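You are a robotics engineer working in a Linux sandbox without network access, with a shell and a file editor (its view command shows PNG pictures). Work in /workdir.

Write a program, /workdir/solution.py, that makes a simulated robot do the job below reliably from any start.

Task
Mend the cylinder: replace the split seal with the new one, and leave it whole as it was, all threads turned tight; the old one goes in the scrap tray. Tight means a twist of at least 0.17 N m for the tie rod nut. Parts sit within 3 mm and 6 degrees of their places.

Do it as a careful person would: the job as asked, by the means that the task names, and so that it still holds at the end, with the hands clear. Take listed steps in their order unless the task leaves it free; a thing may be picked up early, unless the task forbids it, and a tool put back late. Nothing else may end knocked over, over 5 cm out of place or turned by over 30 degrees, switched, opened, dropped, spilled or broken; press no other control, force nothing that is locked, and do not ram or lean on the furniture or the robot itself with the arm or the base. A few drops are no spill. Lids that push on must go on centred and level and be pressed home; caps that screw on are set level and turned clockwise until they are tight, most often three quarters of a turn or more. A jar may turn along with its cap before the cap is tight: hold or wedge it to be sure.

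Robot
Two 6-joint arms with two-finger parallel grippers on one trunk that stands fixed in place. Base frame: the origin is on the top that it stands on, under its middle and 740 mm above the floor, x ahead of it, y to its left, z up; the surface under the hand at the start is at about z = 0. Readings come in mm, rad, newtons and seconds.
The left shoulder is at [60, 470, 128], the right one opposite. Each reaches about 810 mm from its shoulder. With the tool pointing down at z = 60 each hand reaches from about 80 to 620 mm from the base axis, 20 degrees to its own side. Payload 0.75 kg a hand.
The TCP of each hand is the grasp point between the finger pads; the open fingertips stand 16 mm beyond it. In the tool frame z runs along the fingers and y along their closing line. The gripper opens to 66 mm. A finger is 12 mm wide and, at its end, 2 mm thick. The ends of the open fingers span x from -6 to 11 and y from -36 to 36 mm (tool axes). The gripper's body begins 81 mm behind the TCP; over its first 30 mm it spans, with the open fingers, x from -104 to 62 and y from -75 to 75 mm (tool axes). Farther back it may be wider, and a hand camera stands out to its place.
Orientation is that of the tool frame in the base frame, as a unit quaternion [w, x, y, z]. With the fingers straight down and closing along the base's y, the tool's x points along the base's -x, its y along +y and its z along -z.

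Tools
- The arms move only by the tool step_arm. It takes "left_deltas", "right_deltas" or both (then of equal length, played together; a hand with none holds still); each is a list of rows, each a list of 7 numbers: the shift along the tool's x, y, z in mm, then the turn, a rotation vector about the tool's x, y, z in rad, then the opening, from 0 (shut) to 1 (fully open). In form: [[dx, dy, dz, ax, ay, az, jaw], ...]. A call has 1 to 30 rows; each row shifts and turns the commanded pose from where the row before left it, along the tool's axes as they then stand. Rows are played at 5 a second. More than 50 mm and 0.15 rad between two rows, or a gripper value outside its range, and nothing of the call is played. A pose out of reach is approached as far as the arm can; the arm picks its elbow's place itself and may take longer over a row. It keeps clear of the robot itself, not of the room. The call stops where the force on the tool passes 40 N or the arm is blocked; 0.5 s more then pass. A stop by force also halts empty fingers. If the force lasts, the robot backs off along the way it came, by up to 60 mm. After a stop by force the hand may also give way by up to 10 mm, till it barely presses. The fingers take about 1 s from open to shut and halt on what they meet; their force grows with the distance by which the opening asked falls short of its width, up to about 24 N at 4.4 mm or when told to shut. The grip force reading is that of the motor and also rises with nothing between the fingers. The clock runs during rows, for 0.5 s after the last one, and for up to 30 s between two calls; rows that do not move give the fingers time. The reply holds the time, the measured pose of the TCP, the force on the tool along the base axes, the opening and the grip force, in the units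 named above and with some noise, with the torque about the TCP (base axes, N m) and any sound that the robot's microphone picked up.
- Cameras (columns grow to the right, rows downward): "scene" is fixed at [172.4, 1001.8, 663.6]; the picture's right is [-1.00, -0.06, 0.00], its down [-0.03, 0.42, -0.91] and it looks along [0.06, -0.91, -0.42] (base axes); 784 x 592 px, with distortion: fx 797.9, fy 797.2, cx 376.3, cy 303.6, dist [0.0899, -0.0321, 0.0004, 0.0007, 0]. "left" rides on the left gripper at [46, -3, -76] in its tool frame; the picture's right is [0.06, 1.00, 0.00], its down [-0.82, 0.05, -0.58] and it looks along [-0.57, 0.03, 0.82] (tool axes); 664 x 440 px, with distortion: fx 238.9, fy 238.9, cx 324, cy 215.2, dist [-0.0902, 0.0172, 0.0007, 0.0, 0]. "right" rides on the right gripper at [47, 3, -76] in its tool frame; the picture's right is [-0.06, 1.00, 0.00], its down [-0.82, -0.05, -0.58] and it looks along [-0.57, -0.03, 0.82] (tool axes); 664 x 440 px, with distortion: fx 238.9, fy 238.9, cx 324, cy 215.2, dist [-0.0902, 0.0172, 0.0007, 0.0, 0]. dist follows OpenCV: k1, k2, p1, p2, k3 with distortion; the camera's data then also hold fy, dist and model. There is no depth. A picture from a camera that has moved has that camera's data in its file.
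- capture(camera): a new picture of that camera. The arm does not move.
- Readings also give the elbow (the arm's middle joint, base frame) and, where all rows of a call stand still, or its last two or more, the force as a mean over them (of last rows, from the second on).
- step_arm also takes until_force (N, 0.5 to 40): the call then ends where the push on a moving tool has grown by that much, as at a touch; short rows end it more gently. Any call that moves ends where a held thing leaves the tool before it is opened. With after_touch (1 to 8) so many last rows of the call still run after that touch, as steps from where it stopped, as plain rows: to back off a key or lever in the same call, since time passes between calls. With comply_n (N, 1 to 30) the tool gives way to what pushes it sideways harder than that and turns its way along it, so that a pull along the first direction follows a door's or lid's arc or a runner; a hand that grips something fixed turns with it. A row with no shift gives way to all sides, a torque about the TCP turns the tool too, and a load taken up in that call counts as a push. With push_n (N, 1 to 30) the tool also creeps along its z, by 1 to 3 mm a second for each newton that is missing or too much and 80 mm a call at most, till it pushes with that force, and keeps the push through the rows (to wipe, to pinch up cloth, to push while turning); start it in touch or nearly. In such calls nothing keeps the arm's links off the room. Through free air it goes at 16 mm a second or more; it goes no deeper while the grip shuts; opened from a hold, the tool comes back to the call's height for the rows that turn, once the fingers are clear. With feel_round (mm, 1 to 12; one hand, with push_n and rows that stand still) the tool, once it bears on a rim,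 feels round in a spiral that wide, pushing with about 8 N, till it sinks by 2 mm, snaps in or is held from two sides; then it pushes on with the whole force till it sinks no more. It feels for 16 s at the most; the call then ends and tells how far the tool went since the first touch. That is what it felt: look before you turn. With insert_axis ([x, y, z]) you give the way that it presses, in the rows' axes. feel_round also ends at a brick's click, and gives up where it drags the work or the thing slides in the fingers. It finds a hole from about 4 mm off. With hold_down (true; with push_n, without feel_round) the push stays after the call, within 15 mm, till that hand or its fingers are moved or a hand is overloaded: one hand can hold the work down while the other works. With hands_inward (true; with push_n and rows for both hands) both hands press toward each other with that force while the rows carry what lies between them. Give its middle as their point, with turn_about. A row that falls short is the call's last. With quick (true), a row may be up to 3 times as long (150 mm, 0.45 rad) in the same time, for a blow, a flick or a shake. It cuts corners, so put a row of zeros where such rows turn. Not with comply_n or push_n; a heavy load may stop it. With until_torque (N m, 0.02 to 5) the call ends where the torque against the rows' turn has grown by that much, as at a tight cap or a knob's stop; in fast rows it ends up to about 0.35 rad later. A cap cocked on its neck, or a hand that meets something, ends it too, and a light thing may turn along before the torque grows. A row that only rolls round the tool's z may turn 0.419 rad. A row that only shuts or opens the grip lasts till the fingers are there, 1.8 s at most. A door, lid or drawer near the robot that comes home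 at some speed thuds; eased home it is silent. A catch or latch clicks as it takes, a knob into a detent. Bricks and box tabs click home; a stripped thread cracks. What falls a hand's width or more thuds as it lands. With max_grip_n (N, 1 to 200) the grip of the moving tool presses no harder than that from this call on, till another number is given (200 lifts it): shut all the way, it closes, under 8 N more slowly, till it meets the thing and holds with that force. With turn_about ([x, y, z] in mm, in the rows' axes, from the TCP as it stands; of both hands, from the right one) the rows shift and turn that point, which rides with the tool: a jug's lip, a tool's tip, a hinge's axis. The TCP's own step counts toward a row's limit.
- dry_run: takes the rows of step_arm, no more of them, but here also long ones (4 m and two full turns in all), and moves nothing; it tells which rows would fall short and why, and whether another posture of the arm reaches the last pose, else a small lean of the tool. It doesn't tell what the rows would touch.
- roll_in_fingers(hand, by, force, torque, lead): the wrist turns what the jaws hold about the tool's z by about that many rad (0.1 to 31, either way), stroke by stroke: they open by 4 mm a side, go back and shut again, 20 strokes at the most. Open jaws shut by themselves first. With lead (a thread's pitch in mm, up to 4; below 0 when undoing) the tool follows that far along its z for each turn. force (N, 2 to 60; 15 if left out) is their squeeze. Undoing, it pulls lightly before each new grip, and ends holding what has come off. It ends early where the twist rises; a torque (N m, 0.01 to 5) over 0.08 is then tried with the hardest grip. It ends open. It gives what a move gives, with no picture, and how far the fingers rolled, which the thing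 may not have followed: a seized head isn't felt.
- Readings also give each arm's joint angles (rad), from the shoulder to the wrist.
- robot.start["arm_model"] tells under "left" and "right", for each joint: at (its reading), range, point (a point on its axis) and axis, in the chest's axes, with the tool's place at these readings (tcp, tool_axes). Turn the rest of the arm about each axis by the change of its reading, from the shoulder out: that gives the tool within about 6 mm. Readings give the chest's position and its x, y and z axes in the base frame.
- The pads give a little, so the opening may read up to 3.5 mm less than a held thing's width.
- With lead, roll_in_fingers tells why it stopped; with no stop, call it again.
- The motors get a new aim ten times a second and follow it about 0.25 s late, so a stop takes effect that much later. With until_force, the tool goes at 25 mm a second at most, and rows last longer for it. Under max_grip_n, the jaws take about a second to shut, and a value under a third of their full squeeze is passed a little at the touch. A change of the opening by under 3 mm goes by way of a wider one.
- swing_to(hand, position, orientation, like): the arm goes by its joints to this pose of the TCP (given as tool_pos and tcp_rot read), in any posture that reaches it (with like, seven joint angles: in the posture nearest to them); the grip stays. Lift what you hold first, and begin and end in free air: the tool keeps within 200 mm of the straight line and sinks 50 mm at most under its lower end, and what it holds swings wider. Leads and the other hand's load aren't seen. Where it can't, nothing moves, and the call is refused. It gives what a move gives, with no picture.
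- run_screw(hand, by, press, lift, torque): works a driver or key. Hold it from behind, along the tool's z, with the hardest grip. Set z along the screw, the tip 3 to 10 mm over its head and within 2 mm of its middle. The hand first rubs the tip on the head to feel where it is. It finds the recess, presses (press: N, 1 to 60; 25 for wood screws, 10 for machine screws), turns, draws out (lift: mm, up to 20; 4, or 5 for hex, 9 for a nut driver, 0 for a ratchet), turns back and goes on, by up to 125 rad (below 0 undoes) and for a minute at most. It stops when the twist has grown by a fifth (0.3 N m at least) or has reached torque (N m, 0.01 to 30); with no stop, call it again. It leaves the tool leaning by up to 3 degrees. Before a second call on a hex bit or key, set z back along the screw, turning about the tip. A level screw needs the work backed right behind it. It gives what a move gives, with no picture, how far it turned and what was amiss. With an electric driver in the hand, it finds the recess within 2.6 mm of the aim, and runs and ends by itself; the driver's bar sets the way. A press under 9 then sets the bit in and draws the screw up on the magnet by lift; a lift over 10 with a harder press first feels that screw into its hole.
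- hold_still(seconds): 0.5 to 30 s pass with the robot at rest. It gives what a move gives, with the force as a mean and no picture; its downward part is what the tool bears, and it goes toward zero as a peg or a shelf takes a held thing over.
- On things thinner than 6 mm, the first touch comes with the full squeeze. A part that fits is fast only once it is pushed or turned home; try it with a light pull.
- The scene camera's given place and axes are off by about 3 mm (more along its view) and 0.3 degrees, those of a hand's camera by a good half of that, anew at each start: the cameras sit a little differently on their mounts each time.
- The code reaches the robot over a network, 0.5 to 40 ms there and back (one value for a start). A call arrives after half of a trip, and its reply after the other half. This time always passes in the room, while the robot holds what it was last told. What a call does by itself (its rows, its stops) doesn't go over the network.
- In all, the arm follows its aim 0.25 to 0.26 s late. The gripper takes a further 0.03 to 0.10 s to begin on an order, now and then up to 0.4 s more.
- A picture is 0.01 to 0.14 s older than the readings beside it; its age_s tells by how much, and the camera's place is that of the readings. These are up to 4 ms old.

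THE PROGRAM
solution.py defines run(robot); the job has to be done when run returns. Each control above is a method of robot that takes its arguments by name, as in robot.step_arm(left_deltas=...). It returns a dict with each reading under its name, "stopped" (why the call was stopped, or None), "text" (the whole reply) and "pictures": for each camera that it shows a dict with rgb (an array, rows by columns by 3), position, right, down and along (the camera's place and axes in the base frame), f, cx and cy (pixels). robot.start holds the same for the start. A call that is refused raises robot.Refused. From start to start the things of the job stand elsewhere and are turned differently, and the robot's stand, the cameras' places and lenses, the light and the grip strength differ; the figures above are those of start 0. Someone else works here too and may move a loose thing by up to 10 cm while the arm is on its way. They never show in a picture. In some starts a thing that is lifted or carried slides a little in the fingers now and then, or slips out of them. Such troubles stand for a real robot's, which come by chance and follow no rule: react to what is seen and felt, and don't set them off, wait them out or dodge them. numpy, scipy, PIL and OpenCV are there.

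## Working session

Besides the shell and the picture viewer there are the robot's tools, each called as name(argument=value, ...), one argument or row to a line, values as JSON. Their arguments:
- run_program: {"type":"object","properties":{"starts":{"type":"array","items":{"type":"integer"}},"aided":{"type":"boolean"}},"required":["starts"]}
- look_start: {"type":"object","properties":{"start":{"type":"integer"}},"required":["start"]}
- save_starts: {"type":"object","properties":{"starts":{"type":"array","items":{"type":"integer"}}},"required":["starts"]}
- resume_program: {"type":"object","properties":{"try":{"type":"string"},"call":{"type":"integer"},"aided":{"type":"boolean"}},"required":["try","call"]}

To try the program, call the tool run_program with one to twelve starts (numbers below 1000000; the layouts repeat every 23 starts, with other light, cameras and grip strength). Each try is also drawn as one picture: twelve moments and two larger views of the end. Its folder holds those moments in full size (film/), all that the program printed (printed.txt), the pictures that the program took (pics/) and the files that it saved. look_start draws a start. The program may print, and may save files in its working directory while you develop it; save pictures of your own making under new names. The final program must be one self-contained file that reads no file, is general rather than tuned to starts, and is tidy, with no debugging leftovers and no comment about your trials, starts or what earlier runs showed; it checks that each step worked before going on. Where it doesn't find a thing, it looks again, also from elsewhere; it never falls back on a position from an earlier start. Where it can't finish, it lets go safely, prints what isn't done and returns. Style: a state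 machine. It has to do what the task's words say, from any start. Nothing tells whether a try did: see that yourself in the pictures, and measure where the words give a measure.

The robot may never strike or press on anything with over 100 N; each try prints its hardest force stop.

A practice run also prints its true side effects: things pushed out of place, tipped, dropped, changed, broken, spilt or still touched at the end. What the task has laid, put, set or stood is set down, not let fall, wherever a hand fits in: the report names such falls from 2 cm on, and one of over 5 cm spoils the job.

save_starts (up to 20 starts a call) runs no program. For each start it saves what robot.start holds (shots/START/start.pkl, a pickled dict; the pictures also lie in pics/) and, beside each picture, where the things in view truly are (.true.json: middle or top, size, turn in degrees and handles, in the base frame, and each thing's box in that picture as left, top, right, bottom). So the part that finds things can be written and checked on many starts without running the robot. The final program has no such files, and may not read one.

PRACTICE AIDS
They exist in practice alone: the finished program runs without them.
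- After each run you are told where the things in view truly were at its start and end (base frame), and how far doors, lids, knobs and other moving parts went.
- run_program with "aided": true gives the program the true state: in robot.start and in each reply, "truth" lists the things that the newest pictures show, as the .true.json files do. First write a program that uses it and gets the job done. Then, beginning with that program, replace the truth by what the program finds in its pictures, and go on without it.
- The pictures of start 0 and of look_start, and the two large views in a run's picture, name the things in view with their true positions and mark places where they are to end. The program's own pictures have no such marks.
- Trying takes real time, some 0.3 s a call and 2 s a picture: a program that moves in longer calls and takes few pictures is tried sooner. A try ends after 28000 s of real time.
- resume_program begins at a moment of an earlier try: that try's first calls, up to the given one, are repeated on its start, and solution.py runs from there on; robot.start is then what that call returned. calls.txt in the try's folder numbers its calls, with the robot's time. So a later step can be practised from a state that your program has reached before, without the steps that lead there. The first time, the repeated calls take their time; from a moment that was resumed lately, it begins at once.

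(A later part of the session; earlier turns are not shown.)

```bash
cd /workdir
f(){ sed -E 's/( [0-9]+){8,}/ .../' | cut -c1-190; }; grep -n "DROP 481" -A50 runs/025_start96/log.txt | f; echo; grep -n "DROP 515" -A16 runs/025_start97/log.txt | f
```

```text
348:#### DROP 481 new seal on from [  65. -157.  190.] truth [([315.0, -155.0], [0.0, 14.0], 180.0, 0)] cyl [243.   0.]
349-   PRINT Setback: dropped.
350-   FAILED -> RECOVER
351-== RECOVER new seal call 481 t 871.0 cpu 190
352-  move 486 z 211.3 miss [ 0.2  0.1  0.3  0.  -0.  -0. ] F [-2.3 -0.7 -3.2]
353-== SEARCH new seal call 486 t 875.5 cpu 190
354-  travel r 486 487 [ 271.5 -203.3  270. ] heading 51 q [0.94, -0.07, 1.51, -0.04, 1.65, 0.07] miss [ 0.1 -0.5  0.6]
355-  sight 488 r 0.99/106 fix [-0.  -0.  -0.1 -0.1  0.  -0. ] at [ 271.6 -203.8  270.5]
356-  standing new seal True 0.81/84 [ 316.5 -155.4    0.3    0.3    0. ] [([315.0, -155.0], [0.0, 14.0], 180.0, 0)] None
357-== FETCH new seal call 488 t 880.0 cpu 191
358-  travel r 489 490 [ 318.5 -162.5   72. ] heading 106 q [0.49, 0.22, 2.16, 1.24, 0.96, -2.21] miss [-0.   2.1  5.1]
359-  sight 491 r 0.66/526 fix [ 0.3 -0.5 -0.   0.   0.   0.1] at [ 318.8 -160.9   77.1]
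360-  standing new seal True 0.88/184 [ 316.6 -157.5    1.6    0.3    0. ] [([315.0, -155.0], [0.0, 14.0], 180.0, 0)] None
361-  sight 493 r 0.55/497 fix [-0.1 -0.1  0.3  0.1  0.1  0.1] at [ 318.3 -164.6   35.4]
362-  standing new seal True 0.85/208 [ 316.4 -156.1    1.     0.3    0. ] [([315.0, -155.0], [0.0, 14.0], 180.0, 0)] None
363-  settle True 2 [-0.6 -0.1 -0.6 -0.2  0.2 -0.4]
364-  move 496 z 20.7 miss [ 2.9  0.3  0.8  0.2 -0.4 -0.2] F [-5.9 -4.4  4.5]
365-  settle True 3 [-0.3 -0.4  0.2 -0.2  0.5  0.3]
366-  take 501 47.1 32.7 [ 4.   0.  11.2]
367-== LIFT new seal call 501 t 899.9 cpu 193
368-  sight 503 r 0.85/174 0.61/349 fix [ 0.  -0.2 -0.7 -0.3 -0.1  0.1] at [ 318.9 -162.9   58.8] load [ 316.6 -155.3   38.2    0.2    1.1] slid [-0.7 -0.1  0.9 -0.1  0.4  0.5] [([316.0, -15
369-== FIT new seal call 503 t 901.6 cpu 193
370-  travel r 503 504 [248.7  -5.9 212.5] heading 135 q [0.88, 0.37, 1.41, 0.96, 1.32, -1.68] miss [ 0.7  0.2 -2.8]
371-  sight 505 r 0.93/174 0.70/64 fix [-0.4  0.2  0.1  0.   0.1  0. ] at [249.   -5.5 209.8] load [244.    0.6 189.3  29.4   0.7] slid [ 0.1 -0.4 -0.3  0.1 -0.5 -0.3] [([244.0, 0.0], [189.0
372-  sight 507 r 0.89/174 0.71/79 fix [-0.   0.2 -0.1  0.   0.   0. ] at [246.7  -4.9 200.8] load [241.5   1.  180.4  29.5   0.2] slid [-0.   0.   0.  -0.  -0.1  0.2] [([242.0, 0.0], [180.0
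373-  settle True 2 [ 0.4 -0.1 -2.2  0.2  0.1  0. ]
374-  move 510 z 182.5 miss [-1.9 -0.4  1.9  0.   0.1 -0.2] F [2.5 1.3 4.9]
375-  move 511 z 140.5 miss [-0.6 -1.7 -3.3 -0.1  0.1 -0. ] F [2.6 2.4 5. ]
376-  sight 512 r 0.85/104 0.87/318 fix [ 0.2  0.4 -0.1  0.1  0.1  0. ] at [247.6  -7.2 137. ] load [241.7  -0.6 116.5  29.5   0.4] slid [-0.5  0.1  0.9  0.  -0.3 -0.2] [([243.0, -2.0], [116
377-  settle False 6 [-0.2 -1.  -1.6 -0.4  0.2  0.6]
378-  move 519 z 122.6 miss [-2.2 -0.6  0.2 -0.1  0.3  0.2] F [2.1 1.4 4.8]
379-  move 520 z 91.6 miss [-1.2 -0.9 -0.1 -0.1 -0.1  0.3] F [1.4 1.5 5. ]
380-  sight 521 r 0.85/111 0.75/497 fix [ 0.2  0.2 -0.2 -0.1 -0.  -0.1] at [248.   -7.1  91.3] load [241.9  -0.3  70.7  29.9   0.4] slid [-0.3 -0.2  0.3  0.1 -0.2 -0.6] [([243.0, -2.0], [70.
381-  settle True 2 [-0.5 -0.2 -1.6  0.1 -0.1 -0.4]
382-  move 524 z 73.6 miss [-0.8  0.9  6.4  0.8  0.1 -0.3] F [1.2 1.8 7.4]
383-  move 525 z 66.1 miss [-0.5  1.   4.4  0.7  0.1  0.1] F [ -8.9 -10.1  11. ]
384-  sight 526 r 0.77/113 0.67/670 fix [-0.1  0.1 -0.   0.1  0.   0. ] at [248.6  -5.7  70.5] load [242.2   1.3  50.   29.7   0.6] slid [-0.1  0.   0.  -0.   0.1  0.1] [([243.0, -1.0], [50.
385-  move 529 z 86.7 miss [-0.9 -0.5 -3.  -0.4  0.4  0.2] F [-0.6 -0.1 -7. ]
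386-  sight 530 r 0.71/730 fix [-0.2  0.  -0.1  0.   0.   0. ] at [247.1  -5.7  83.6]
387-  mounted new seal 0.77/149 True rise 0.0 [-0.  -0.1  0.1 -0.6 -0.3 -0. ] [([243.0, 0.0], [50.0, 64.0], -151.0, 0)] [([243.0, 0.0], [22.0, 174.0], -91.0, 0)]
388-== FETCH barrel call 531 t 939.2 cpu 197
389-  travel r 532 534 [122.3  -6.  139.9] heading -3 q [1.53, 0.4, 1.32, -0.19, 1.39, 1.63] miss [ 0.6 -1.4  3.8]
390-  sight 535 r 0.85/654 fix [ 0.2  0.1  0.  -0.1 -0.   0. ] at [123.1  -7.2 143.7]
391-  standing barrel True 0.96/205 [120.2  -6.1   0.1 -93.    0. ] [([120.0, -6.0], [0.0, 80.0], 177.0, 0)] None
392-  sight 537 r 0.83/700 fix [-0.2  0.3 -0.  -0.  -0.1 -0. ] at [122.7  -4.7 103. ]
393-  standing barrel True 0.91/248 [120.4  -6.3  -0.6 -93.    0. ] [([120.0, -6.0], [0.0, 80.0], 177.0, 0)] None
394-  settle True 1 [-0.7 -0.1 -2.8 -0.3  0.1 -0.1]
395-  move 539 z 71.8 miss [ 0.8 -0.3  0.9 -0.3 -0.2  0. ] F [-0.8  2.4  6.4]
396-  settle True 2 [-0.1  0.5 -1.9  0.2  0.2 -0.2]
397-  take 543 55.3 32.3 [2.9 0.  8.2]
398-== LIFT barrel call 543 t 962.5 cpu 200

401:#### DROP 515 new seal on from [ 161. -138.  181.] truth [([391.0, -162.0], [0.0, 14.0], -124.0, 0)] cyl [ 243. -100.]
402-   PRINT Setback: dropped.
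403-   FAILED -> RECOVER
404-== RECOVER new seal call 515 t 1107.3 cpu 395
405-  move 520 z 203.4 miss [-0.  -0.   0.1  0.  -0.  -0. ] F [4.4 2.6 1. ]
406-== SEARCH new seal call 520 t 1111.7 cpu 395
407-  travel r 520 521 [ 353.8 -271.1  270. ] heading 34 q [0.61, -0.01, 1.44, -0.01, 1.72, 0.03] miss [-3.2 -0.6  1.8]
408-  sight 522 r 0.91/441 fix [-0.2  0.1 -0.1 -0.   0.1 -0. ] at [ 350.3 -271.5  271.7]
409-  standing new seal True 0.79/72 0.37/41 [ 390.8 -161.7   -0.4  -33.2    0. ] [([391.0, -162.0], [0.0, 14.0], -124.0, 0)] None
410-== FETCH new seal call 522 t 1114.0 cpu 396
411-   PRINT Setback: neither hand can get at the new seal.
412-   FAILED -> RECOVER
413-== RECOVER new seal call 522 t 1114.0 cpu 398
414-  move 525 z 271.7 miss [-0.  -0.   0.1  0.  -0.   0. ] F [5.6 4.6 3. ]
415-== SEARCH new seal call 525 t 1118.4 cpu 398
416-  travel r 525 526 [ 346.9 -202.6  270. ] heading 43 q [0.76, 0.12, 1.28, -0.02, 1.74, 0.02] miss [-1.3 -1.3  0.9]
417-  sight 527 r 0.86/429 fix [ 0.1  0.   0.1  0.1 -0.  -0. ] at [ 345.7 -203.9  271. ]
```

```bash
cd /workdir && f(){ sed -E 's/( [0-9]+){8,}/ .../' | cut -c1-190; }; grep -n "DROP 453" -A34 runs/025_start96/log.txt | f; echo;  grep -n "DROP 398" -A22 runs/025_start92/log.txt | f; echo; grep "DROP 255" -A200 runs/025_start93/log.txt | grep -v "travel\|False\|sight" | head -24 | f
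```

```text
325:#### DROP 453 new seal on from [  67. -158.  158.] truth [([310.0, -158.0], [0.0, 14.0], -177.0, 0)] cyl [243.   0.]
326-   PRINT Setback: dropped.
327-   FAILED -> RECOVER
328-== RECOVER new seal call 453 t 829.3 cpu 185
329-  move 458 z 177.5 miss [-0.3  0.1  0.2  0.   0.   0. ] F [ 1.6  1.4 -2.3]
330-== SEARCH new seal call 458 t 833.9 cpu 185
331-  travel r 458 459 [ 272.6 -204.9  270. ] heading 51 q [0.94, -0.07, 1.51, -0.03, 1.66, 0.07] miss [-1.5  0.7  2.5]
332-  sight 460 r 0.99/106 fix [-0.  -0.  -0.1 -0.1  0.1  0. ] at [ 271.1 -204.2  272.4]
333-  standing new seal True 0.81/84 [ 311.1 -158.2    0.3    0.1    0. ] [([310.0, -158.0], [0.0, 14.0], -177.0, 0)] None
334-== FETCH new seal call 460 t 838.7 cpu 186
335-  travel r 461 462 [ 313.  -165.3   72. ] heading 105 q [0.49, 0.22, 2.2, 1.27, 0.95, -2.24] miss [0.4 1.8 1.6]
336-  sight 463 r 0.65/534 fix [ 0.  -0.1 -0.  -0.   0.   0.1] at [ 313.4 -163.6   73.5]
337-  standing new seal True 0.87/188 [ 310.9 -159.9    1.7    0.1    0. ] [([310.0, -158.0], [0.0, 14.0], -177.0, 0)] None
338-  sight 465 r 0.58/498 fix [-0.1  0.   0.2 -0.  -0.  -0.1] at [ 313.6 -168.8   39.1]
339-  standing new seal True 0.86/208 [ 310.8 -158.7    1.3    0.1    0. ] [([310.0, -158.0], [0.0, 14.0], -177.0, 0)] None
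340-  settle True 2 [-0.9 -0.5 -1.7  0.1 -0.3 -0.1]
341-  move 468 z 21.0 miss [ 2.3  1.9  3.2  0.8 -0.5 -0.2] F [-7.4 -5.   4.9]
342-  settle True 5 [-0.   0.6 -0.9 -0.1  0.2  0.3]
343-  take 475 46.7 33.5 [ 3.   0.  10.3]
344-== LIFT new seal call 475 t 861.9 cpu 189
345-  sight 477 r 0.79/174 0.60/354 fix [ 0.1 -0.2 -1.  -0.3 -0.1 -0. ] at [ 313.1 -164.8   59. ] load [ 311.2 -157.3   39.3    0.1    0.9] slid [-0.4 -0.3  1.1 -0.   0.3  0.3] [([310.0, -15
346-== FIT new seal call 477 t 863.6 cpu 189
347-   ! 478 ['heard: thud']
348-#### DROP 481 new seal on from [  65. -157.  190.] truth [([315.0, -155.0], [0.0, 14.0], 180.0, 0)] cyl [243.   0.]
349-   PRINT Setback: dropped.
350-   FAILED -> RECOVER
351-== RECOVER new seal call 481 t 871.0 cpu 190
352-  move 486 z 211.3 miss [ 0.2  0.1  0.3  0.  -0.  -0. ] F [-2.3 -0.7 -3.2]
353-== SEARCH new seal call 486 t 875.5 cpu 190
354-  travel r 486 487 [ 271.5 -203.3  270. ] heading 51 q [0.94, -0.07, 1.51, -0.04, 1.65, 0.07] miss [ 0.1 -0.5  0.6]
355-  sight 488 r 0.99/106 fix [-0.  -0.  -0.1 -0.1  0.  -0. ] at [ 271.6 -203.8  270.5]
356-  standing new seal True 0.81/84 [ 316.5 -155.4    0.3    0.3    0. ] [([315.0, -155.0], [0.0, 14.0], 180.0, 0)] None
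357-== FETCH new seal call 488 t 880.0 cpu 191
358-  travel r 489 490 [ 318.5 -162.5   72. ] heading 106 q [0.49, 0.22, 2.16, 1.24, 0.96, -2.21] miss [-0.   2.1  5.1]
359-  sight 491 r 0.66/526 fix [ 0.3 -0.5 -0.   0.   0.   0.1] at [ 318.8 -160.9   77.1]

258:#### DROP 398 new seal on from [-140.  -58.  192.] truth [([176.0, -83.0], [-2.0, 29.0], -126.0, 17)] cyl [243.   0.]
259-   PRINT Setback: dropped.
260-   FAILED -> RECOVER
261-== RECOVER new seal call 398 t 765.4 cpu 187
262-  move 403 z 210.1 miss [ 0.2  0.   0.2  0.  -0.  -0. ] F [ 1.3 -1.1 -1. ]
263-== SEARCH new seal call 403 t 770.1 cpu 187
264-  travel r 403 404 [  96.  -117.9  270. ] heading 84 q [1.45, 0.02, 1.42, -0.03, 1.77, -0.1] miss [ 0.9  2.  -0.6]
265-  sight 405 r 0.85/201 fix [-0.1 -0.1  0.2 -0.  -0.   0. ] at [  96.8 -116.   269.6]
266-  standing new seal True 0.61/85 [177.6 -82.3   1.6  -0.1   0. ] [([176.0, -83.0], [-2.0, 29.0], -126.0, 17)] None
267-== FETCH new seal call 405 t 774.9 cpu 188
268-  travel r 406 407 [171.2 -86.   73.3] heading 30 q [1.65, 0.17, 2.26, -1.47, 0.88, 2.17] miss [-0.   1.2 -2.2]
269-  sight 408 r 0.67/542 fix [-0.1 -0.7  0.4  0.1 -0.2  0.2] at [171.  -85.6  71.5]
270-  standing new seal False 0.35/200 0.16/174 0.36/212 [177.6 -82.3   1.6  -0.1   0. ] [([176.0, -83.0], [-2.0, 29.0], -126.0, 17)] None
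271-   PRINT Setback: the new seal is not as it was last seen.
272-   FAILED -> CHOOSE
273-== SEARCH new seal call 408 t 784.9 cpu 190
274-  travel r 408 409 [ 159.7 -139.6  270. ] heading 73 q [1.26, -0.02, 1.47, -0.03, 1.75, -0.09] miss [-1.   0.4 -1.2]
275-  sight 410 r 0.80/427 fix [ 0.1  0.   0.   0.   0.1 -0. ] at [ 158.8 -139.2  268.8]
276-  standing new seal True 0.76/85 [175.4 -81.2   1.3  -0.1   0. ] [([176.0, -83.0], [-2.0, 29.0], -126.0, 17)] None
277-== FETCH new seal call 410 t 792.9 cpu 192
278-  travel r 411 412 [170.2 -86.4  73. ] heading 45 q [1.56, 0.09, 2.4, -1.81, 0.67, 2.25] miss [ 1.2 -0.4 -1.2]
279-  sight 413 r 0.67/627 fix [-0.  -0.   0.1  0.   0.1 -0. ] at [171.3 -86.8  71.9]
280-  standing new seal False 0.40/198 0.31/214 0.23/171 [175.4 -81.2   1.3  -0.1   0. ] [([176.0, -83.0], [-2.0, 29.0], -126.0, 17)] None

#### DROP 255 head off from [ 72. -41. 206.] truth [([237.0, -100.0], [110.0, 149.0], -90.0, 0)] cyl [ 243. -100.]
   PRINT Setback: dropped.
   FAILED -> RECOVER
== RECOVER head call 255 t 524.9 cpu 130
  move 260 z 247.3 miss [-0. -0. -0.  0. -0.  0.] F [3.6 4.7 2. ]
== SEARCH head call 260 t 529.6 cpu 130
   PRINT Setback: the head is not found.
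   FAILED -> RECOVER
== RECOVER head call 284 t 633.2 cpu 207
  move 287 z 263.4 miss [ 0.   0.  -0.1 -0.   0.   0. ] F [1.4 0.6 1.3]
== SEARCH head call 287 t 642.0 cpu 207
   PRINT Setback: the head is not found.
   FAILED -> RECOVER
== RECOVER head call 311 t 746.8 cpu 284
  move 314 z 266.4 miss [ 0.1  0.   0.  -0.1  0.   0. ] F [-6.  -1.8 -3.8]
== SEARCH head call 314 t 755.8 cpu 284
   PRINT Setback: the head is not found.
   FAILED -> RECOVER
== RECOVER head call 338 t 861.2 cpu 362
  move 341 z 265.5 miss [ 0. -0. -0. -0. -0.  0.] F [-0.9 -0.6 -0.6]
== SEARCH head call 341 t 870.0 cpu 362
   PRINT Setback: the head is not found.
   FAILED -> RECOVER
== RECOVER head call 365 t 983.9 cpu 450
```

```bash
cd /workdir && wc -l src/*.py && ls runs | tail -40
```

```text
    86 src/a_geometry.py
   336 src/b_vision.py
    62 src/c_models.py
   324 src/d_arm.py
   100 src/e_bench.py
    96 src/f_search.py
   443 src/g_cell.py
   207 src/h_plan.py
   456 src/i_job.py
  2110 total
021_start26
021_start29
022_start26
022_start27
022_start28
022_start29
023_start10
023_start11
023_start29
023_start4
023_start46
023_start48
023_start49
023_start51
023_start54
023_start55
023_start6
023_start7
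024_start51
024_start69
024_start70
024_start71
024_start72
024_start73
024_start75
024_start76
024_start77
024_start78
024_start79
024_start80
025_start100
025_start101
025_start92
025_start93
025_start94
025_start95
025_start96
025_start97
025_start98
025_start99
```

```bash
cd /workdir && cat src/a_geometry.py src/b_vision.py src/c_models.py
```

```text
"""Mends a tie rod cylinder: takes it apart, scraps the split seal, fits the new one and tightens the nuts."""

from dataclasses import dataclass
from enum import Enum, auto

import cv2
import numpy as np

# --------------------------------------------------------------------------------------
# Rigid motions: 4 x 4 matrices, millimetres and radians
# --------------------------------------------------------------------------------------

X, Y, Z = np.eye(3)


def rot(vector):
    return cv2.Rodrigues(np.asarray(vector, float))[0]


def rot_log(R):
    axis = np.array([R[2, 1] - R[1, 2], R[0, 2] - R[2, 0], R[1, 0] - R[0, 1]]) / 2
    sine, cosine = np.linalg.norm(axis), (np.trace(R) - 1) / 2
    if cosine < -0.99:
        return cv2.Rodrigues(np.ascontiguousarray(R))[0].ravel()
    return axis * (np.arctan2(sine, cosine) / sine if sine > 1e-12 else 1.0)


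def pose(position=(0, 0, 0), R=None):
    T = np.eye(4)
    T[:3, 3] = position
    if R is not None:
        T[:3, :3] = R
    return T


def inv(T):
    return pose(-T[:3, :3].T @ T[:3, 3], T[:3, :3].T)


def apply(T, points):
    return np.asarray(points, float) @ T[:3, :3].T + T[:3, 3]


def nudged(T, step):
    """T shifted by step[:3] and turned about its own origin by step[3:], in the parent's axes."""
    return pose(T[:3, 3] + step[:3], rot(step[3:]) @ T[:3, :3])


def difference(goal, T):
    """The step for which nudged(T, step) is goal."""
    return np.r_[goal[:3, 3] - T[:3, 3], rot_log(goal[:3, :3] @ T[:3, :3].T)]


def nearest_rotation(M):
    U, _, V = np.linalg.svd(M)
    return U @ np.diag([1, 1, np.linalg.det(U @ V)]) @ V


def unit(v):
    return v / np.maximum(np.linalg.norm(v, axis=-1, keepdims=True), 1e-12)


def raised(T, height):
    return pose(Z * height) @ T


def yaw_of(T):
    """How far T is turned about the vertical, judged by its y axis."""
    return float(np.arctan2(-T[0, 1], T[1, 1]))


def lean_of(T):
    return float(np.arccos(np.clip(T[2, 2], -1, 1)))


def upright(T, z=0.0):
    return pose([*T[:2, 3], z], rot(Z * yaw_of(T)))


def apart(A, B):
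    """The level distance between two poses."""
    return float(np.linalg.norm(A[:2, 3] - B[:2, 3]))


def wrapped(angle):
    return (angle + np.pi) % (2 * np.pi) - np.pi
# --------------------------------------------------------------------------------------
# Pictures, and solids whose outlines are fitted to them
# --------------------------------------------------------------------------------------

DARK, BLUE, YELLOW, ANY = range(4)      # how a solid differs from what lies beyond its edge


class View:
    """A picture with its lens, the camera's reported pose and its colour gradients."""

    def __init__(self, picture):
        self.rgb = np.asarray(picture["rgb"])
        self.height, self.width = self.rgb.shape[:2]
        self.focal = np.array([picture["f"], picture.get("fy", picture["f"])], float)
        self.centre = np.array([picture["cx"], picture["cy"]], float)
        self.dist = np.asarray(picture.get("dist", np.zeros(5)), float)
        axes = np.column_stack([picture["right"], picture["down"], picture["along"]])
        self.reported = pose(picture["position"], nearest_rotation(axes))
        self.camera = self.reported
        self.hidden = np.zeros((self.height, self.width), np.uint8)
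        smooth = cv2.GaussianBlur(self.rgb.astype(np.float32), (0, 0), 0.7)
        red, green, blue = cv2.split(smooth)
        self.grey = (red + green + blue) / 3
        level = cv2.GaussianBlur(self.grey, (0, 0), 4) + 25
        layers = cv2.merge([self.grey, blue - red, green - (red + blue) / 2])
        self.slopes = [cv2.Sobel(layers, cv2.CV_32F, *d, scale=1 / 8) / level[..., None]
                       for d in ((1, 0), (0, 1))]

    def pixels(self, points):
        """Pixels of points given in the camera's frame."""
        flat = points[..., :2] / np.maximum(points[..., 2:], 1e-3)
        x, y = flat[..., 0], flat[..., 1]
        k1, k2, p1, p2, k3 = self.dist
        rr = np.minimum(x * x + y * y, 9)
        radial = 1 + rr * (k1 + rr * (k2 + rr * k3))
        bent = np.stack([x * radial + 2 * p1 * x * y + p2 * (rr + 2 * x * x),
                         y * radial + p1 * (rr + 2 * y * y) + 2 * p2 * x * y], -1)
        return bent * self.focal + self.centre

    def project(self, points):
        return self.pixels(apply(inv(self.camera), points))

    def rays(self, pixels):
        matrix = np.array([[self.focal[0], 0, self.centre[0]], [0, self.focal[1], self.centre[1]], [0, 0, 1]])
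        flat = cv2.undistortPointsIter(np.asarray(pixels, float).reshape(-1, 1, 2), matrix, self.dist,
                                       None, None, (cv2.TERM_CRITERIA_COUNT, 20, 0)).reshape(-1, 2)
        return unit(np.c_[flat, np.ones(len(flat))]) @ self.camera[:3, :3].T

    def on_level(self, pixels, z):
        """Where the rays through these pixels meet the level plane at height z."""
        rays, eye = self.rays(pixels), self.camera[:3, 3]
        return eye + rays * ((z - eye[2]) / np.minimum(rays[:, 2], -1e-3))[:, None]

    def shows(self, pixels, border=3):
        u, v = np.round(pixels).astype(int).T
        inside = (u >= border) & (v >= border) & (u < self.width - border) & (v < self.height - border)
        return inside & (self.hidden[v.clip(0, self.height - 1), u.clip(0, self.width - 1)] == 0)

    def edge_strength(self, pixels, normals, kinds):
        """How well the picture at pixels[i, j] shows an edge of kinds[i] that faces along normals[i]."""
        grid = np.ascontiguousarray(pixels, np.float32)
        du, dv = (cv2.remap(s, grid, None, cv2.INTER_LINEAR) for s in self.slopes)
        across = du * normals[:, 0, None, None] + dv * normals[:, 1, None, None]
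        along = dv * normals[:, 0, None, None] - du * normals[:, 1, None, None]
        kinds = kinds[:, None]

        def by_kind(slope):
            return np.select([kinds == DARK, kinds == BLUE, kinds == YELLOW],
                             [slope[..., 0], -slope[..., 1], slope[..., 1]], np.linalg.norm(slope, axis=-1))
        return np.maximum(by_kind(across) - 0.7 * abs(by_kind(along)), 0)


def edge_points(points, tangents, outward, kind):
    """Rows of: point, tangent, a direction that leads off the solid, kind."""
    points = np.asarray(points, float).reshape(-1, 3)
    rows = np.empty((len(points), 10))
    rows[:, :3], rows[:, 3:6], rows[:, 6:9], rows[:, 9] = points, tangents, outward, kind
    return rows


def line_points(a, b, spacing, outward, kind):
    a, b = np.asarray(a, float), np.asarray(b, float)
    count = max(1, int(np.linalg.norm(b - a) / spacing))
    return edge_points(a + np.outer((np.arange(count) + 0.5) / count, b - a), unit(b - a), outward, kind)


def slab(eye, ways, normal, offset, enter, leave):
    """Narrows the stretches (enter, leave) of the rays eye + t ways to the side normal . x <= offset."""
    rate = ways @ normal
    t = (offset - eye @ normal) / np.where(abs(rate) < 1e-9, 1e-9, rate)
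    return np.where(rate < 0, np.maximum(enter, t), enter), np.where(rate >= 0, np.minimum(leave, t), leave)


class Round:
    """An upright cylinder, perhaps bored. edges: t(op rim), b(ottom rim), s(ides), c(reases), h(ole)."""

    def __init__(self, radius, low, high, kind=ANY, edges="tbs", at=(0, 0), bore=0):
        self.radius, self.low, self.high, self.kind, self.edges = radius, low, high, kind, edges
        self.at, self.bore = np.array([*at, 0.0]), bore

    def outline(self, eye, spacing):
        eye = eye - self.at
        rows = [np.empty((0, 10))]
        count = int(np.clip(2 * np.pi * self.radius / spacing, 12, 90))
        angles = np.arange(count) * 2 * np.pi / count
        radial = np.c_[np.cos(angles), np.sin(angles), np.zeros(count)]
        around = np.cross(Z, radial)
        facing = radial @ eye > self.radius
        for letter, z, up in (("t", self.high, 1), ("b", self.low, -1)):
            if letter in self.edges:
                cap_seen = up * (eye[2] - z) > 0
                ring = edge_points(radial * self.radius + z * Z, around, radial + up * Z, self.kind)
                rows.append(ring[facing != cap_seen])
                if "c" in self.edges and cap_seen:
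                    ring[:, 9] = ANY
                    rows.append(ring[facing])
        if "h" in self.edges and eye[2] > self.high:
            rows.append(edge_points(radial * self.bore + self.high * Z, around, -radial, ANY))
        reach = np.hypot(*eye[:2])
        if "s" in self.edges and reach > self.radius:
            for sign in (-1, 1):
                side = rot(Z * sign * np.arccos(self.radius / reach)) @ np.array([*eye[:2] / reach, 0])
                foot = side * self.radius
                rows.append(line_points(foot + self.low * Z, foot + self.high * Z, spacing, side, self.kind))
        rows = np.vstack(rows)
        rows[:, :3] += self.at
        return rows

    def crossing(self, eye, ways):
        eye = eye - self.at
        a, b = np.maximum((ways[:, :2] ** 2).sum(1), 1e-12), ways[:, :2] @ eye[:2]

        def within(radius):
            root = np.sqrt(np.maximum(b * b - a * (eye[:2] @ eye[:2] - radius ** 2), 0))
            return (-b - root) / a, (-b + root) / a
        enter, leave = within(self.radius)
        enter, leave = slab(eye, ways, Z, self.high, enter, leave)
        enter, leave = slab(eye, ways, -Z, -self.low, enter, leave)
        if self.bore:
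            first, last = within(self.bore)
            enter = np.where((first <= enter) & (enter < last), last, enter)
        return enter, leave


class Prism:
    """An upright prism over a convex polygon (anticlockwise). edges as for Round."""

    def __init__(self, corners, low, high, kind=ANY, edges="tbs"):
        self.corners = np.c_[np.asarray(corners, float), np.zeros(len(corners))]
        self.low, self.high, self.kind, self.edges = low, high, kind, edges
        self.normals = unit(np.cross(np.roll(self.corners, -1, 0) - self.corners, Z))

    def outline(self, eye, spacing):
        rows = [np.empty((0, 10))]
        facing = ((eye - self.corners) * self.normals).sum(1) > 0
        for i, (a, b) in enumerate(zip(self.corners, np.roll(self.corners, -1, 0))):
            for letter, z, up in (("t", self.high, 1), ("b", self.low, -1)):
                cap_seen = up * (eye[2] - z) > 0
                crease = facing[i] and cap_seen
                if letter in self.edges and (facing[i] != cap_seen or crease and "c" in self.edges):
                    rows.append(line_points(a + z * Z, b + z * Z, spacing, self.normals[i] + up * Z,
                                            ANY if crease else self.kind))
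            if "s" in self.edges and facing[i] != facing[i - 1]:
                rows.append(line_points(a + self.low * Z, a + self.high * Z, spacing,
                                        self.normals[i] + self.normals[i - 1], self.kind))
        return np.vstack(rows)

    def crossing(self, eye, ways):
        span = slab(eye, ways, Z, self.high, np.full(len(ways), -1e9), np.full(len(ways), 1e9))
        span = slab(eye, ways, -Z, -self.low, *span)
        for corner, normal in zip(self.corners, self.normals):
            span = slab(eye, ways, normal, corner @ normal, *span)
        return span


class Placed:
    """A solid that stands at a pose within a larger body."""

    def __init__(self, solid, T):
        self.solid, self.T, self.back = solid, T, inv(T)

    def outline(self, eye, spacing):
        rows, R = self.solid.outline(apply(self.back, eye), spacing), self.T[:3, :3]
        return np.c_[apply(self.T, rows[:, :3]), rows[:, 3:6] @ R.T, rows[:, 6:9] @ R.T, rows[:, 9]]

    def crossing(self, eye, ways):
        return self.solid.crossing(apply(self.back, eye), ways @ self.T[:3, :3])


class Silhouette:
    """Solids of one colour, of which only the common outline shows."""

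    def __init__(self, solids):
        self.solids = solids

    def outline(self, eye, spacing):
        rows = np.vstack([solid.outline(eye, spacing) for solid in self.solids])
        beyond = eye + 2 * (rows[:, :3] + 0.3 * rows[:, 6:9] - eye)
        return rows[~covered(eye, beyond, [(self.solids, np.eye(4))])]

    def crossing(self, eye, ways):
        return self.solids[0].crossing(eye, ways)


def placed(solids, T):
    return [Placed(solid, T) for solid in solids]


def covered(eye, points, bodies):
    """Which points lie behind one of the bodies, each a pair of solids and pose."""
    hidden = np.zeros(len(points), bool)
    lengths = np.linalg.norm(points - eye, axis=1)
    for solids, T in bodies:
        local_eye, ways = apply(inv(T), eye), unit(points - eye) @ T[:3, :3]
        for solid in solids:
            enter, leave = solid.crossing(local_eye, ways)
            hidden |= np.minimum(leave, lengths) - np.maximum(enter, 0) > 0.6
    return hidden


def visible_edges(view, solids, T, others):
    """The edge points of a body that the view shows, as rows in the frame of its pose T."""
    eye = view.camera[:3, 3]
    local_eye = apply(inv(T), eye)
    spacing = np.linalg.norm(local_eye) * 3.0 / view.focal[0]
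    rows = np.vstack([solid.outline(local_eye, spacing) for solid in solids])
    points = apply(T, rows[:, :3])
    in_camera = apply(inv(view.camera), points)
    keep = (in_camera[:, 2] > 15) & view.shows(view.pixels(in_camera))
    rows, points = rows[keep], points[keep]
    return rows[~covered(eye, points, [(solids, T), *others])]


def edge_pixels(view, rows, T):
    """Pixels of edge points, and the edges' outward normals in the picture."""
    to_camera = inv(view.camera) @ T
    here, ahead, outside = (view.pixels(apply(to_camera, rows[:, :3] + offset))
                            for offset in (0, 0.2 * rows[:, 3:6], 0.2 * rows[:, 6:9]))
    normals = unit(ahead - here)[:, ::-1] * [1, -1]
    return here, normals * np.where(((outside - here) * normals).sum(1) < 0, -1, 1)[:, None]


def saturate(strength):
    return strength / (strength + 0.05)


def best_shift(view, rows, T, reach):
    """The shift in the picture that lays the edges best on the picture's, and its score."""
    rows = rows[::max(1, len(rows) // 250)]
    here, normals = edge_pixels(view, rows, T)
    steps = np.arange(-reach, reach + 0.1, 1.5)
    shifts = np.stack(np.meshgrid(steps, steps), -1).reshape(-1, 2)
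    scores = saturate(view.edge_strength(here[:, None] + shifts, normals, rows[:, 9])).mean(0)
    scores *= 1 - 0.15 * (shifts ** 2).sum(1) / reach ** 2
    return shifts[scores.argmax()], scores.max()


def match_edges(view, rows, T, reach):
    """For each edge point: its pixel, its normal, the distance to the picture's edge and a weight."""
    here, normals = edge_pixels(view, rows, T)
    offsets = np.arange(-reach - 0.5, reach + 0.6, 0.5)
    line = here[:, None] + normals[:, None] * offsets[:, None]
    sideways = normals[:, None, ::-1] * [1, -1]
    profile = sum(view.edge_strength(line + k * sideways, normals, rows[:, 9]) for k in (-1, 0, 1)) / 3
    middle = profile[:, 1:-1]
    peaks = (middle >= profile[:, :-2]) & (middle > profile[:, 2:])
    merit = peaks * np.sqrt(middle) * np.exp(-0.8 * (offsets[1:-1] / reach) ** 2)
    index, best = np.arange(len(rows)), merit.argmax(1) + 1
    before, peak, after = (profile[index, best + k] for k in (-1, 0, 1))
    distance = offsets[best] + 0.25 * ((before - after) / np.minimum(before - 2 * peak + after, -1e-9)).clip(-1, 1)
    return here, normals, distance, (merit.max(1) > 0) * saturate(peak) ** 2


def pixel_jacobian(view, rows, T, here):
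    """How the points' pixels move with a nudge of T."""
    to_camera = inv(view.camera)
    sizes = np.array([0.1] * 3 + [0.001] * 3)
    return np.stack([(view.pixels(apply(to_camera @ nudged(T, step), rows[:, :3])) - here) / size
                     for step, size in zip(np.diag(sizes), sizes)], -1)


class Fit:
    """The pose of a body as its outline in one or more views tells it.

    guess and spread (three lengths and three angles, or their covariance) say what is known before;
    the search reaches as many pixels from the guess. support is the share of the outline that the pictures confirm."""

    def __init__(self, views, solids, guess, spread, others=(), search=0, start=None):
        self.views, self.solids, self.others = views, solids, others
        spread = np.asarray(spread, float)
        self.guess, self.prior = guess, np.linalg.inv(spread if spread.ndim == 2 else np.diag(spread ** 2))
        self.pose = guess if start is None else start
        self.support, self.count, self.information = 0.0, 0, self.prior
        if search:
            self.shift(search)
        for reach in (5, 4, 3, 2, 2):
            self.refine(reach)

    def advance(self, J, residuals, weights):
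        information = (J.T * weights) @ J + self.prior
        pull = J.T @ (weights * residuals) + self.prior @ difference(self.guess, self.pose)
        return np.linalg.solve(information, pull), information

    def shift(self, reach):
        view = self.views[-1]
        rows = visible_edges(view, self.solids, self.pose, self.others)
        if len(rows) >= 8:
            shift, _ = best_shift(view, rows, self.pose, reach)
            J = pixel_jacobian(view, rows, self.pose, edge_pixels(view, rows, self.pose)[0]).reshape(-1, 6)
            step, _ = self.advance(J, np.tile(shift, len(rows)), np.full(len(J), 4 / len(rows)))
            self.pose = nudged(self.pose, step)

    def refine(self, reach):
        parts = []
        for view in self.views:
            rows = visible_edges(view, self.solids, self.pose, self.others)
            if len(rows):
                here, normals, distance, weight = match_edges(view, rows, self.pose, reach)
                J = (pixel_jacobian(view, rows, self.pose, here) * normals[..., None]).sum(1)
                parts.append(np.c_[J, distance, weight])
        if not parts:
            self.support, self.count = 0.0, 0
            return
        parts = np.vstack(parts)
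        J, distance, weight = parts[:, :6], parts[:, 6], parts[:, 7]
        step = np.zeros(6)
        for scale in np.linspace(0.5, 0.25, 5) * reach:
            trust = weight / (1 + ((distance - J @ step) / scale) ** 2) ** 1.5
            step, self.information = self.advance(J, distance, trust)
        self.pose = nudged(self.pose, step)
        self.count = len(parts)
        self.support = float(np.mean((abs(distance - J @ step) < 1.0) & (weight > 0.06)))

    @property
    def doubt(self):
        return np.sqrt(np.diag(np.linalg.inv(self.information)))
# --------------------------------------------------------------------------------------
# The shapes of the fingers and of the parts
# --------------------------------------------------------------------------------------

# One finger in the tool's frame, y counted outward from the opening: ridge, tip and back edge.
RIDGE, TIP_OUTER, TIP_NEAR, TIP_FAR, BACK = np.array(
    [[18.8, 22.5, -35], [8.4, 1.25, 15.9], [8.1, 0.1, 15.9], [-1.35, -0.05, 15.4], [-22.85, 5.8, -45]])


class Fingers:
    """Both fingers at a given opening, as a solid that Fit can use."""

    def __init__(self, opening):
        self.sides = [(np.array([1, sign, 1]), sign * opening / 2 * Y) for sign in (-1, 1)]

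    def outline(self, eye, spacing):
        lines = ((RIDGE, TIP_OUTER, X + Y + Z), (TIP_NEAR, TIP_FAR, Z - Y), (TIP_FAR, BACK, -X - Y))
        return np.vstack([line_points(a * flip + offset, b * flip + offset, spacing, out * flip, DARK)[1:-1]
                          for flip, offset in self.sides for a, b, out in lines])

    def crossing(self, eye, ways):
        return np.zeros(len(ways)), np.zeros(len(ways))

    def hide(self, view, tool):
        """Marks the part of the view that the fingers cover."""
        shoulder = 0.75 * RIDGE + 0.25 * TIP_OUTER
        corners = np.array([shoulder + 90 * Y, shoulder, TIP_OUTER, TIP_NEAR, TIP_FAR, BACK,
                            BACK + [-7, 2, -20], BACK + [-7, 130, -20]])
        border = np.linspace(corners, np.roll(corners, -1, 0), 8, endpoint=False, axis=1).reshape(-1, 3)
        view.hidden[:] = 0
        for flip, offset in self.sides:
            polygon = view.project(apply(tool, border * flip + offset))
            cv2.fillPoly(view.hidden, [np.round(polygon).astype(np.int32)], 1)
        view.hidden = cv2.dilate(view.hidden, np.ones((5, 5), np.uint8))


def box(half_x, half_y, chamfer=0.0, at=(0, 0)):
    """Corners of a rectangle, anticlockwise, perhaps with its corners cut off."""
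    a, b, c = half_x, half_y, chamfer
    half = [(a, c - b), (a, b - c), (a - c, b), (c - a, b)] if chamfer else [(a, -b), (a, b)]
    return np.array(half + [(-x, -y) for x, y in half]) + at


TIE_RODS = np.array([(28, 28), (-28, 28), (-28, -28), (28, -28)], float)

# The fixed base, in its own frame: z = 0 is the bench, the axis of the cylinder is x = y = 0.
BASE = ([Prism(box(59.5, 79.4), 0, 10.2, BLUE), Prism(box(38.2, 38.2, 5.4), 10, 34, ANY, "tsc")]
        + [Round(5, 10, 12.5, YELLOW, at=(48 * i, 68 * j)) for i in (-1, 1) for j in (-1, 1)]
        + [Prism(box(24.1, 7.7, at=(0, 45.7 * j)), 10, 27.5, DARK) for j in (-1, 1)]
        + [Round(3.75, 34, 141.5, ANY, "s", at=corner) for corner in TIE_RODS])

# The loose parts, each with z = 0 at its foot.
ROD_SEAT = 22.0
ROD = [Round(24.35, 12, 28, ANY, "s"), Round(10.5, 28, 43, ANY, ""), Round(8, 43, 136.8, ANY, "st"),
       Round(4.7, 136.8, 151, ANY, "s")]
NEW_SEAL, OLD_SEAL = ([Round(24.05, 0.5, 12.6, kind, bore=13), Round(22.8, 12.6, 14, kind, "th", bore=13)]
                      for kind in (BLUE, YELLOW))
BARREL = [Round(28.2, 0, 79.3, ANY, "tbsch", bore=24.9)]
HEAD = ([Prism(box(38, 38, 5), 4.6, 22.5, ANY, "tbsc"), Round(14.55, 22.5, 39.5, YELLOW, "tbsh", bore=9.2)]
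        + [Round(4.8, 22, 22.5, ANY, "h", at=corner, bore=4.75) for corner in TIE_RODS])
NUT = [Silhouette([Round(11.05, 4.4, 21.8, DARK), Round(7.75, 0.2, 4.4, DARK, "bs")])]
NUT_FACE = [Round(10.25, 22, 22.05, ANY, "b"), Round(5.5, 22, 22.05, DARK, "tb"), Round(4.15, 22, 22.05, DARK, "tb")]
```

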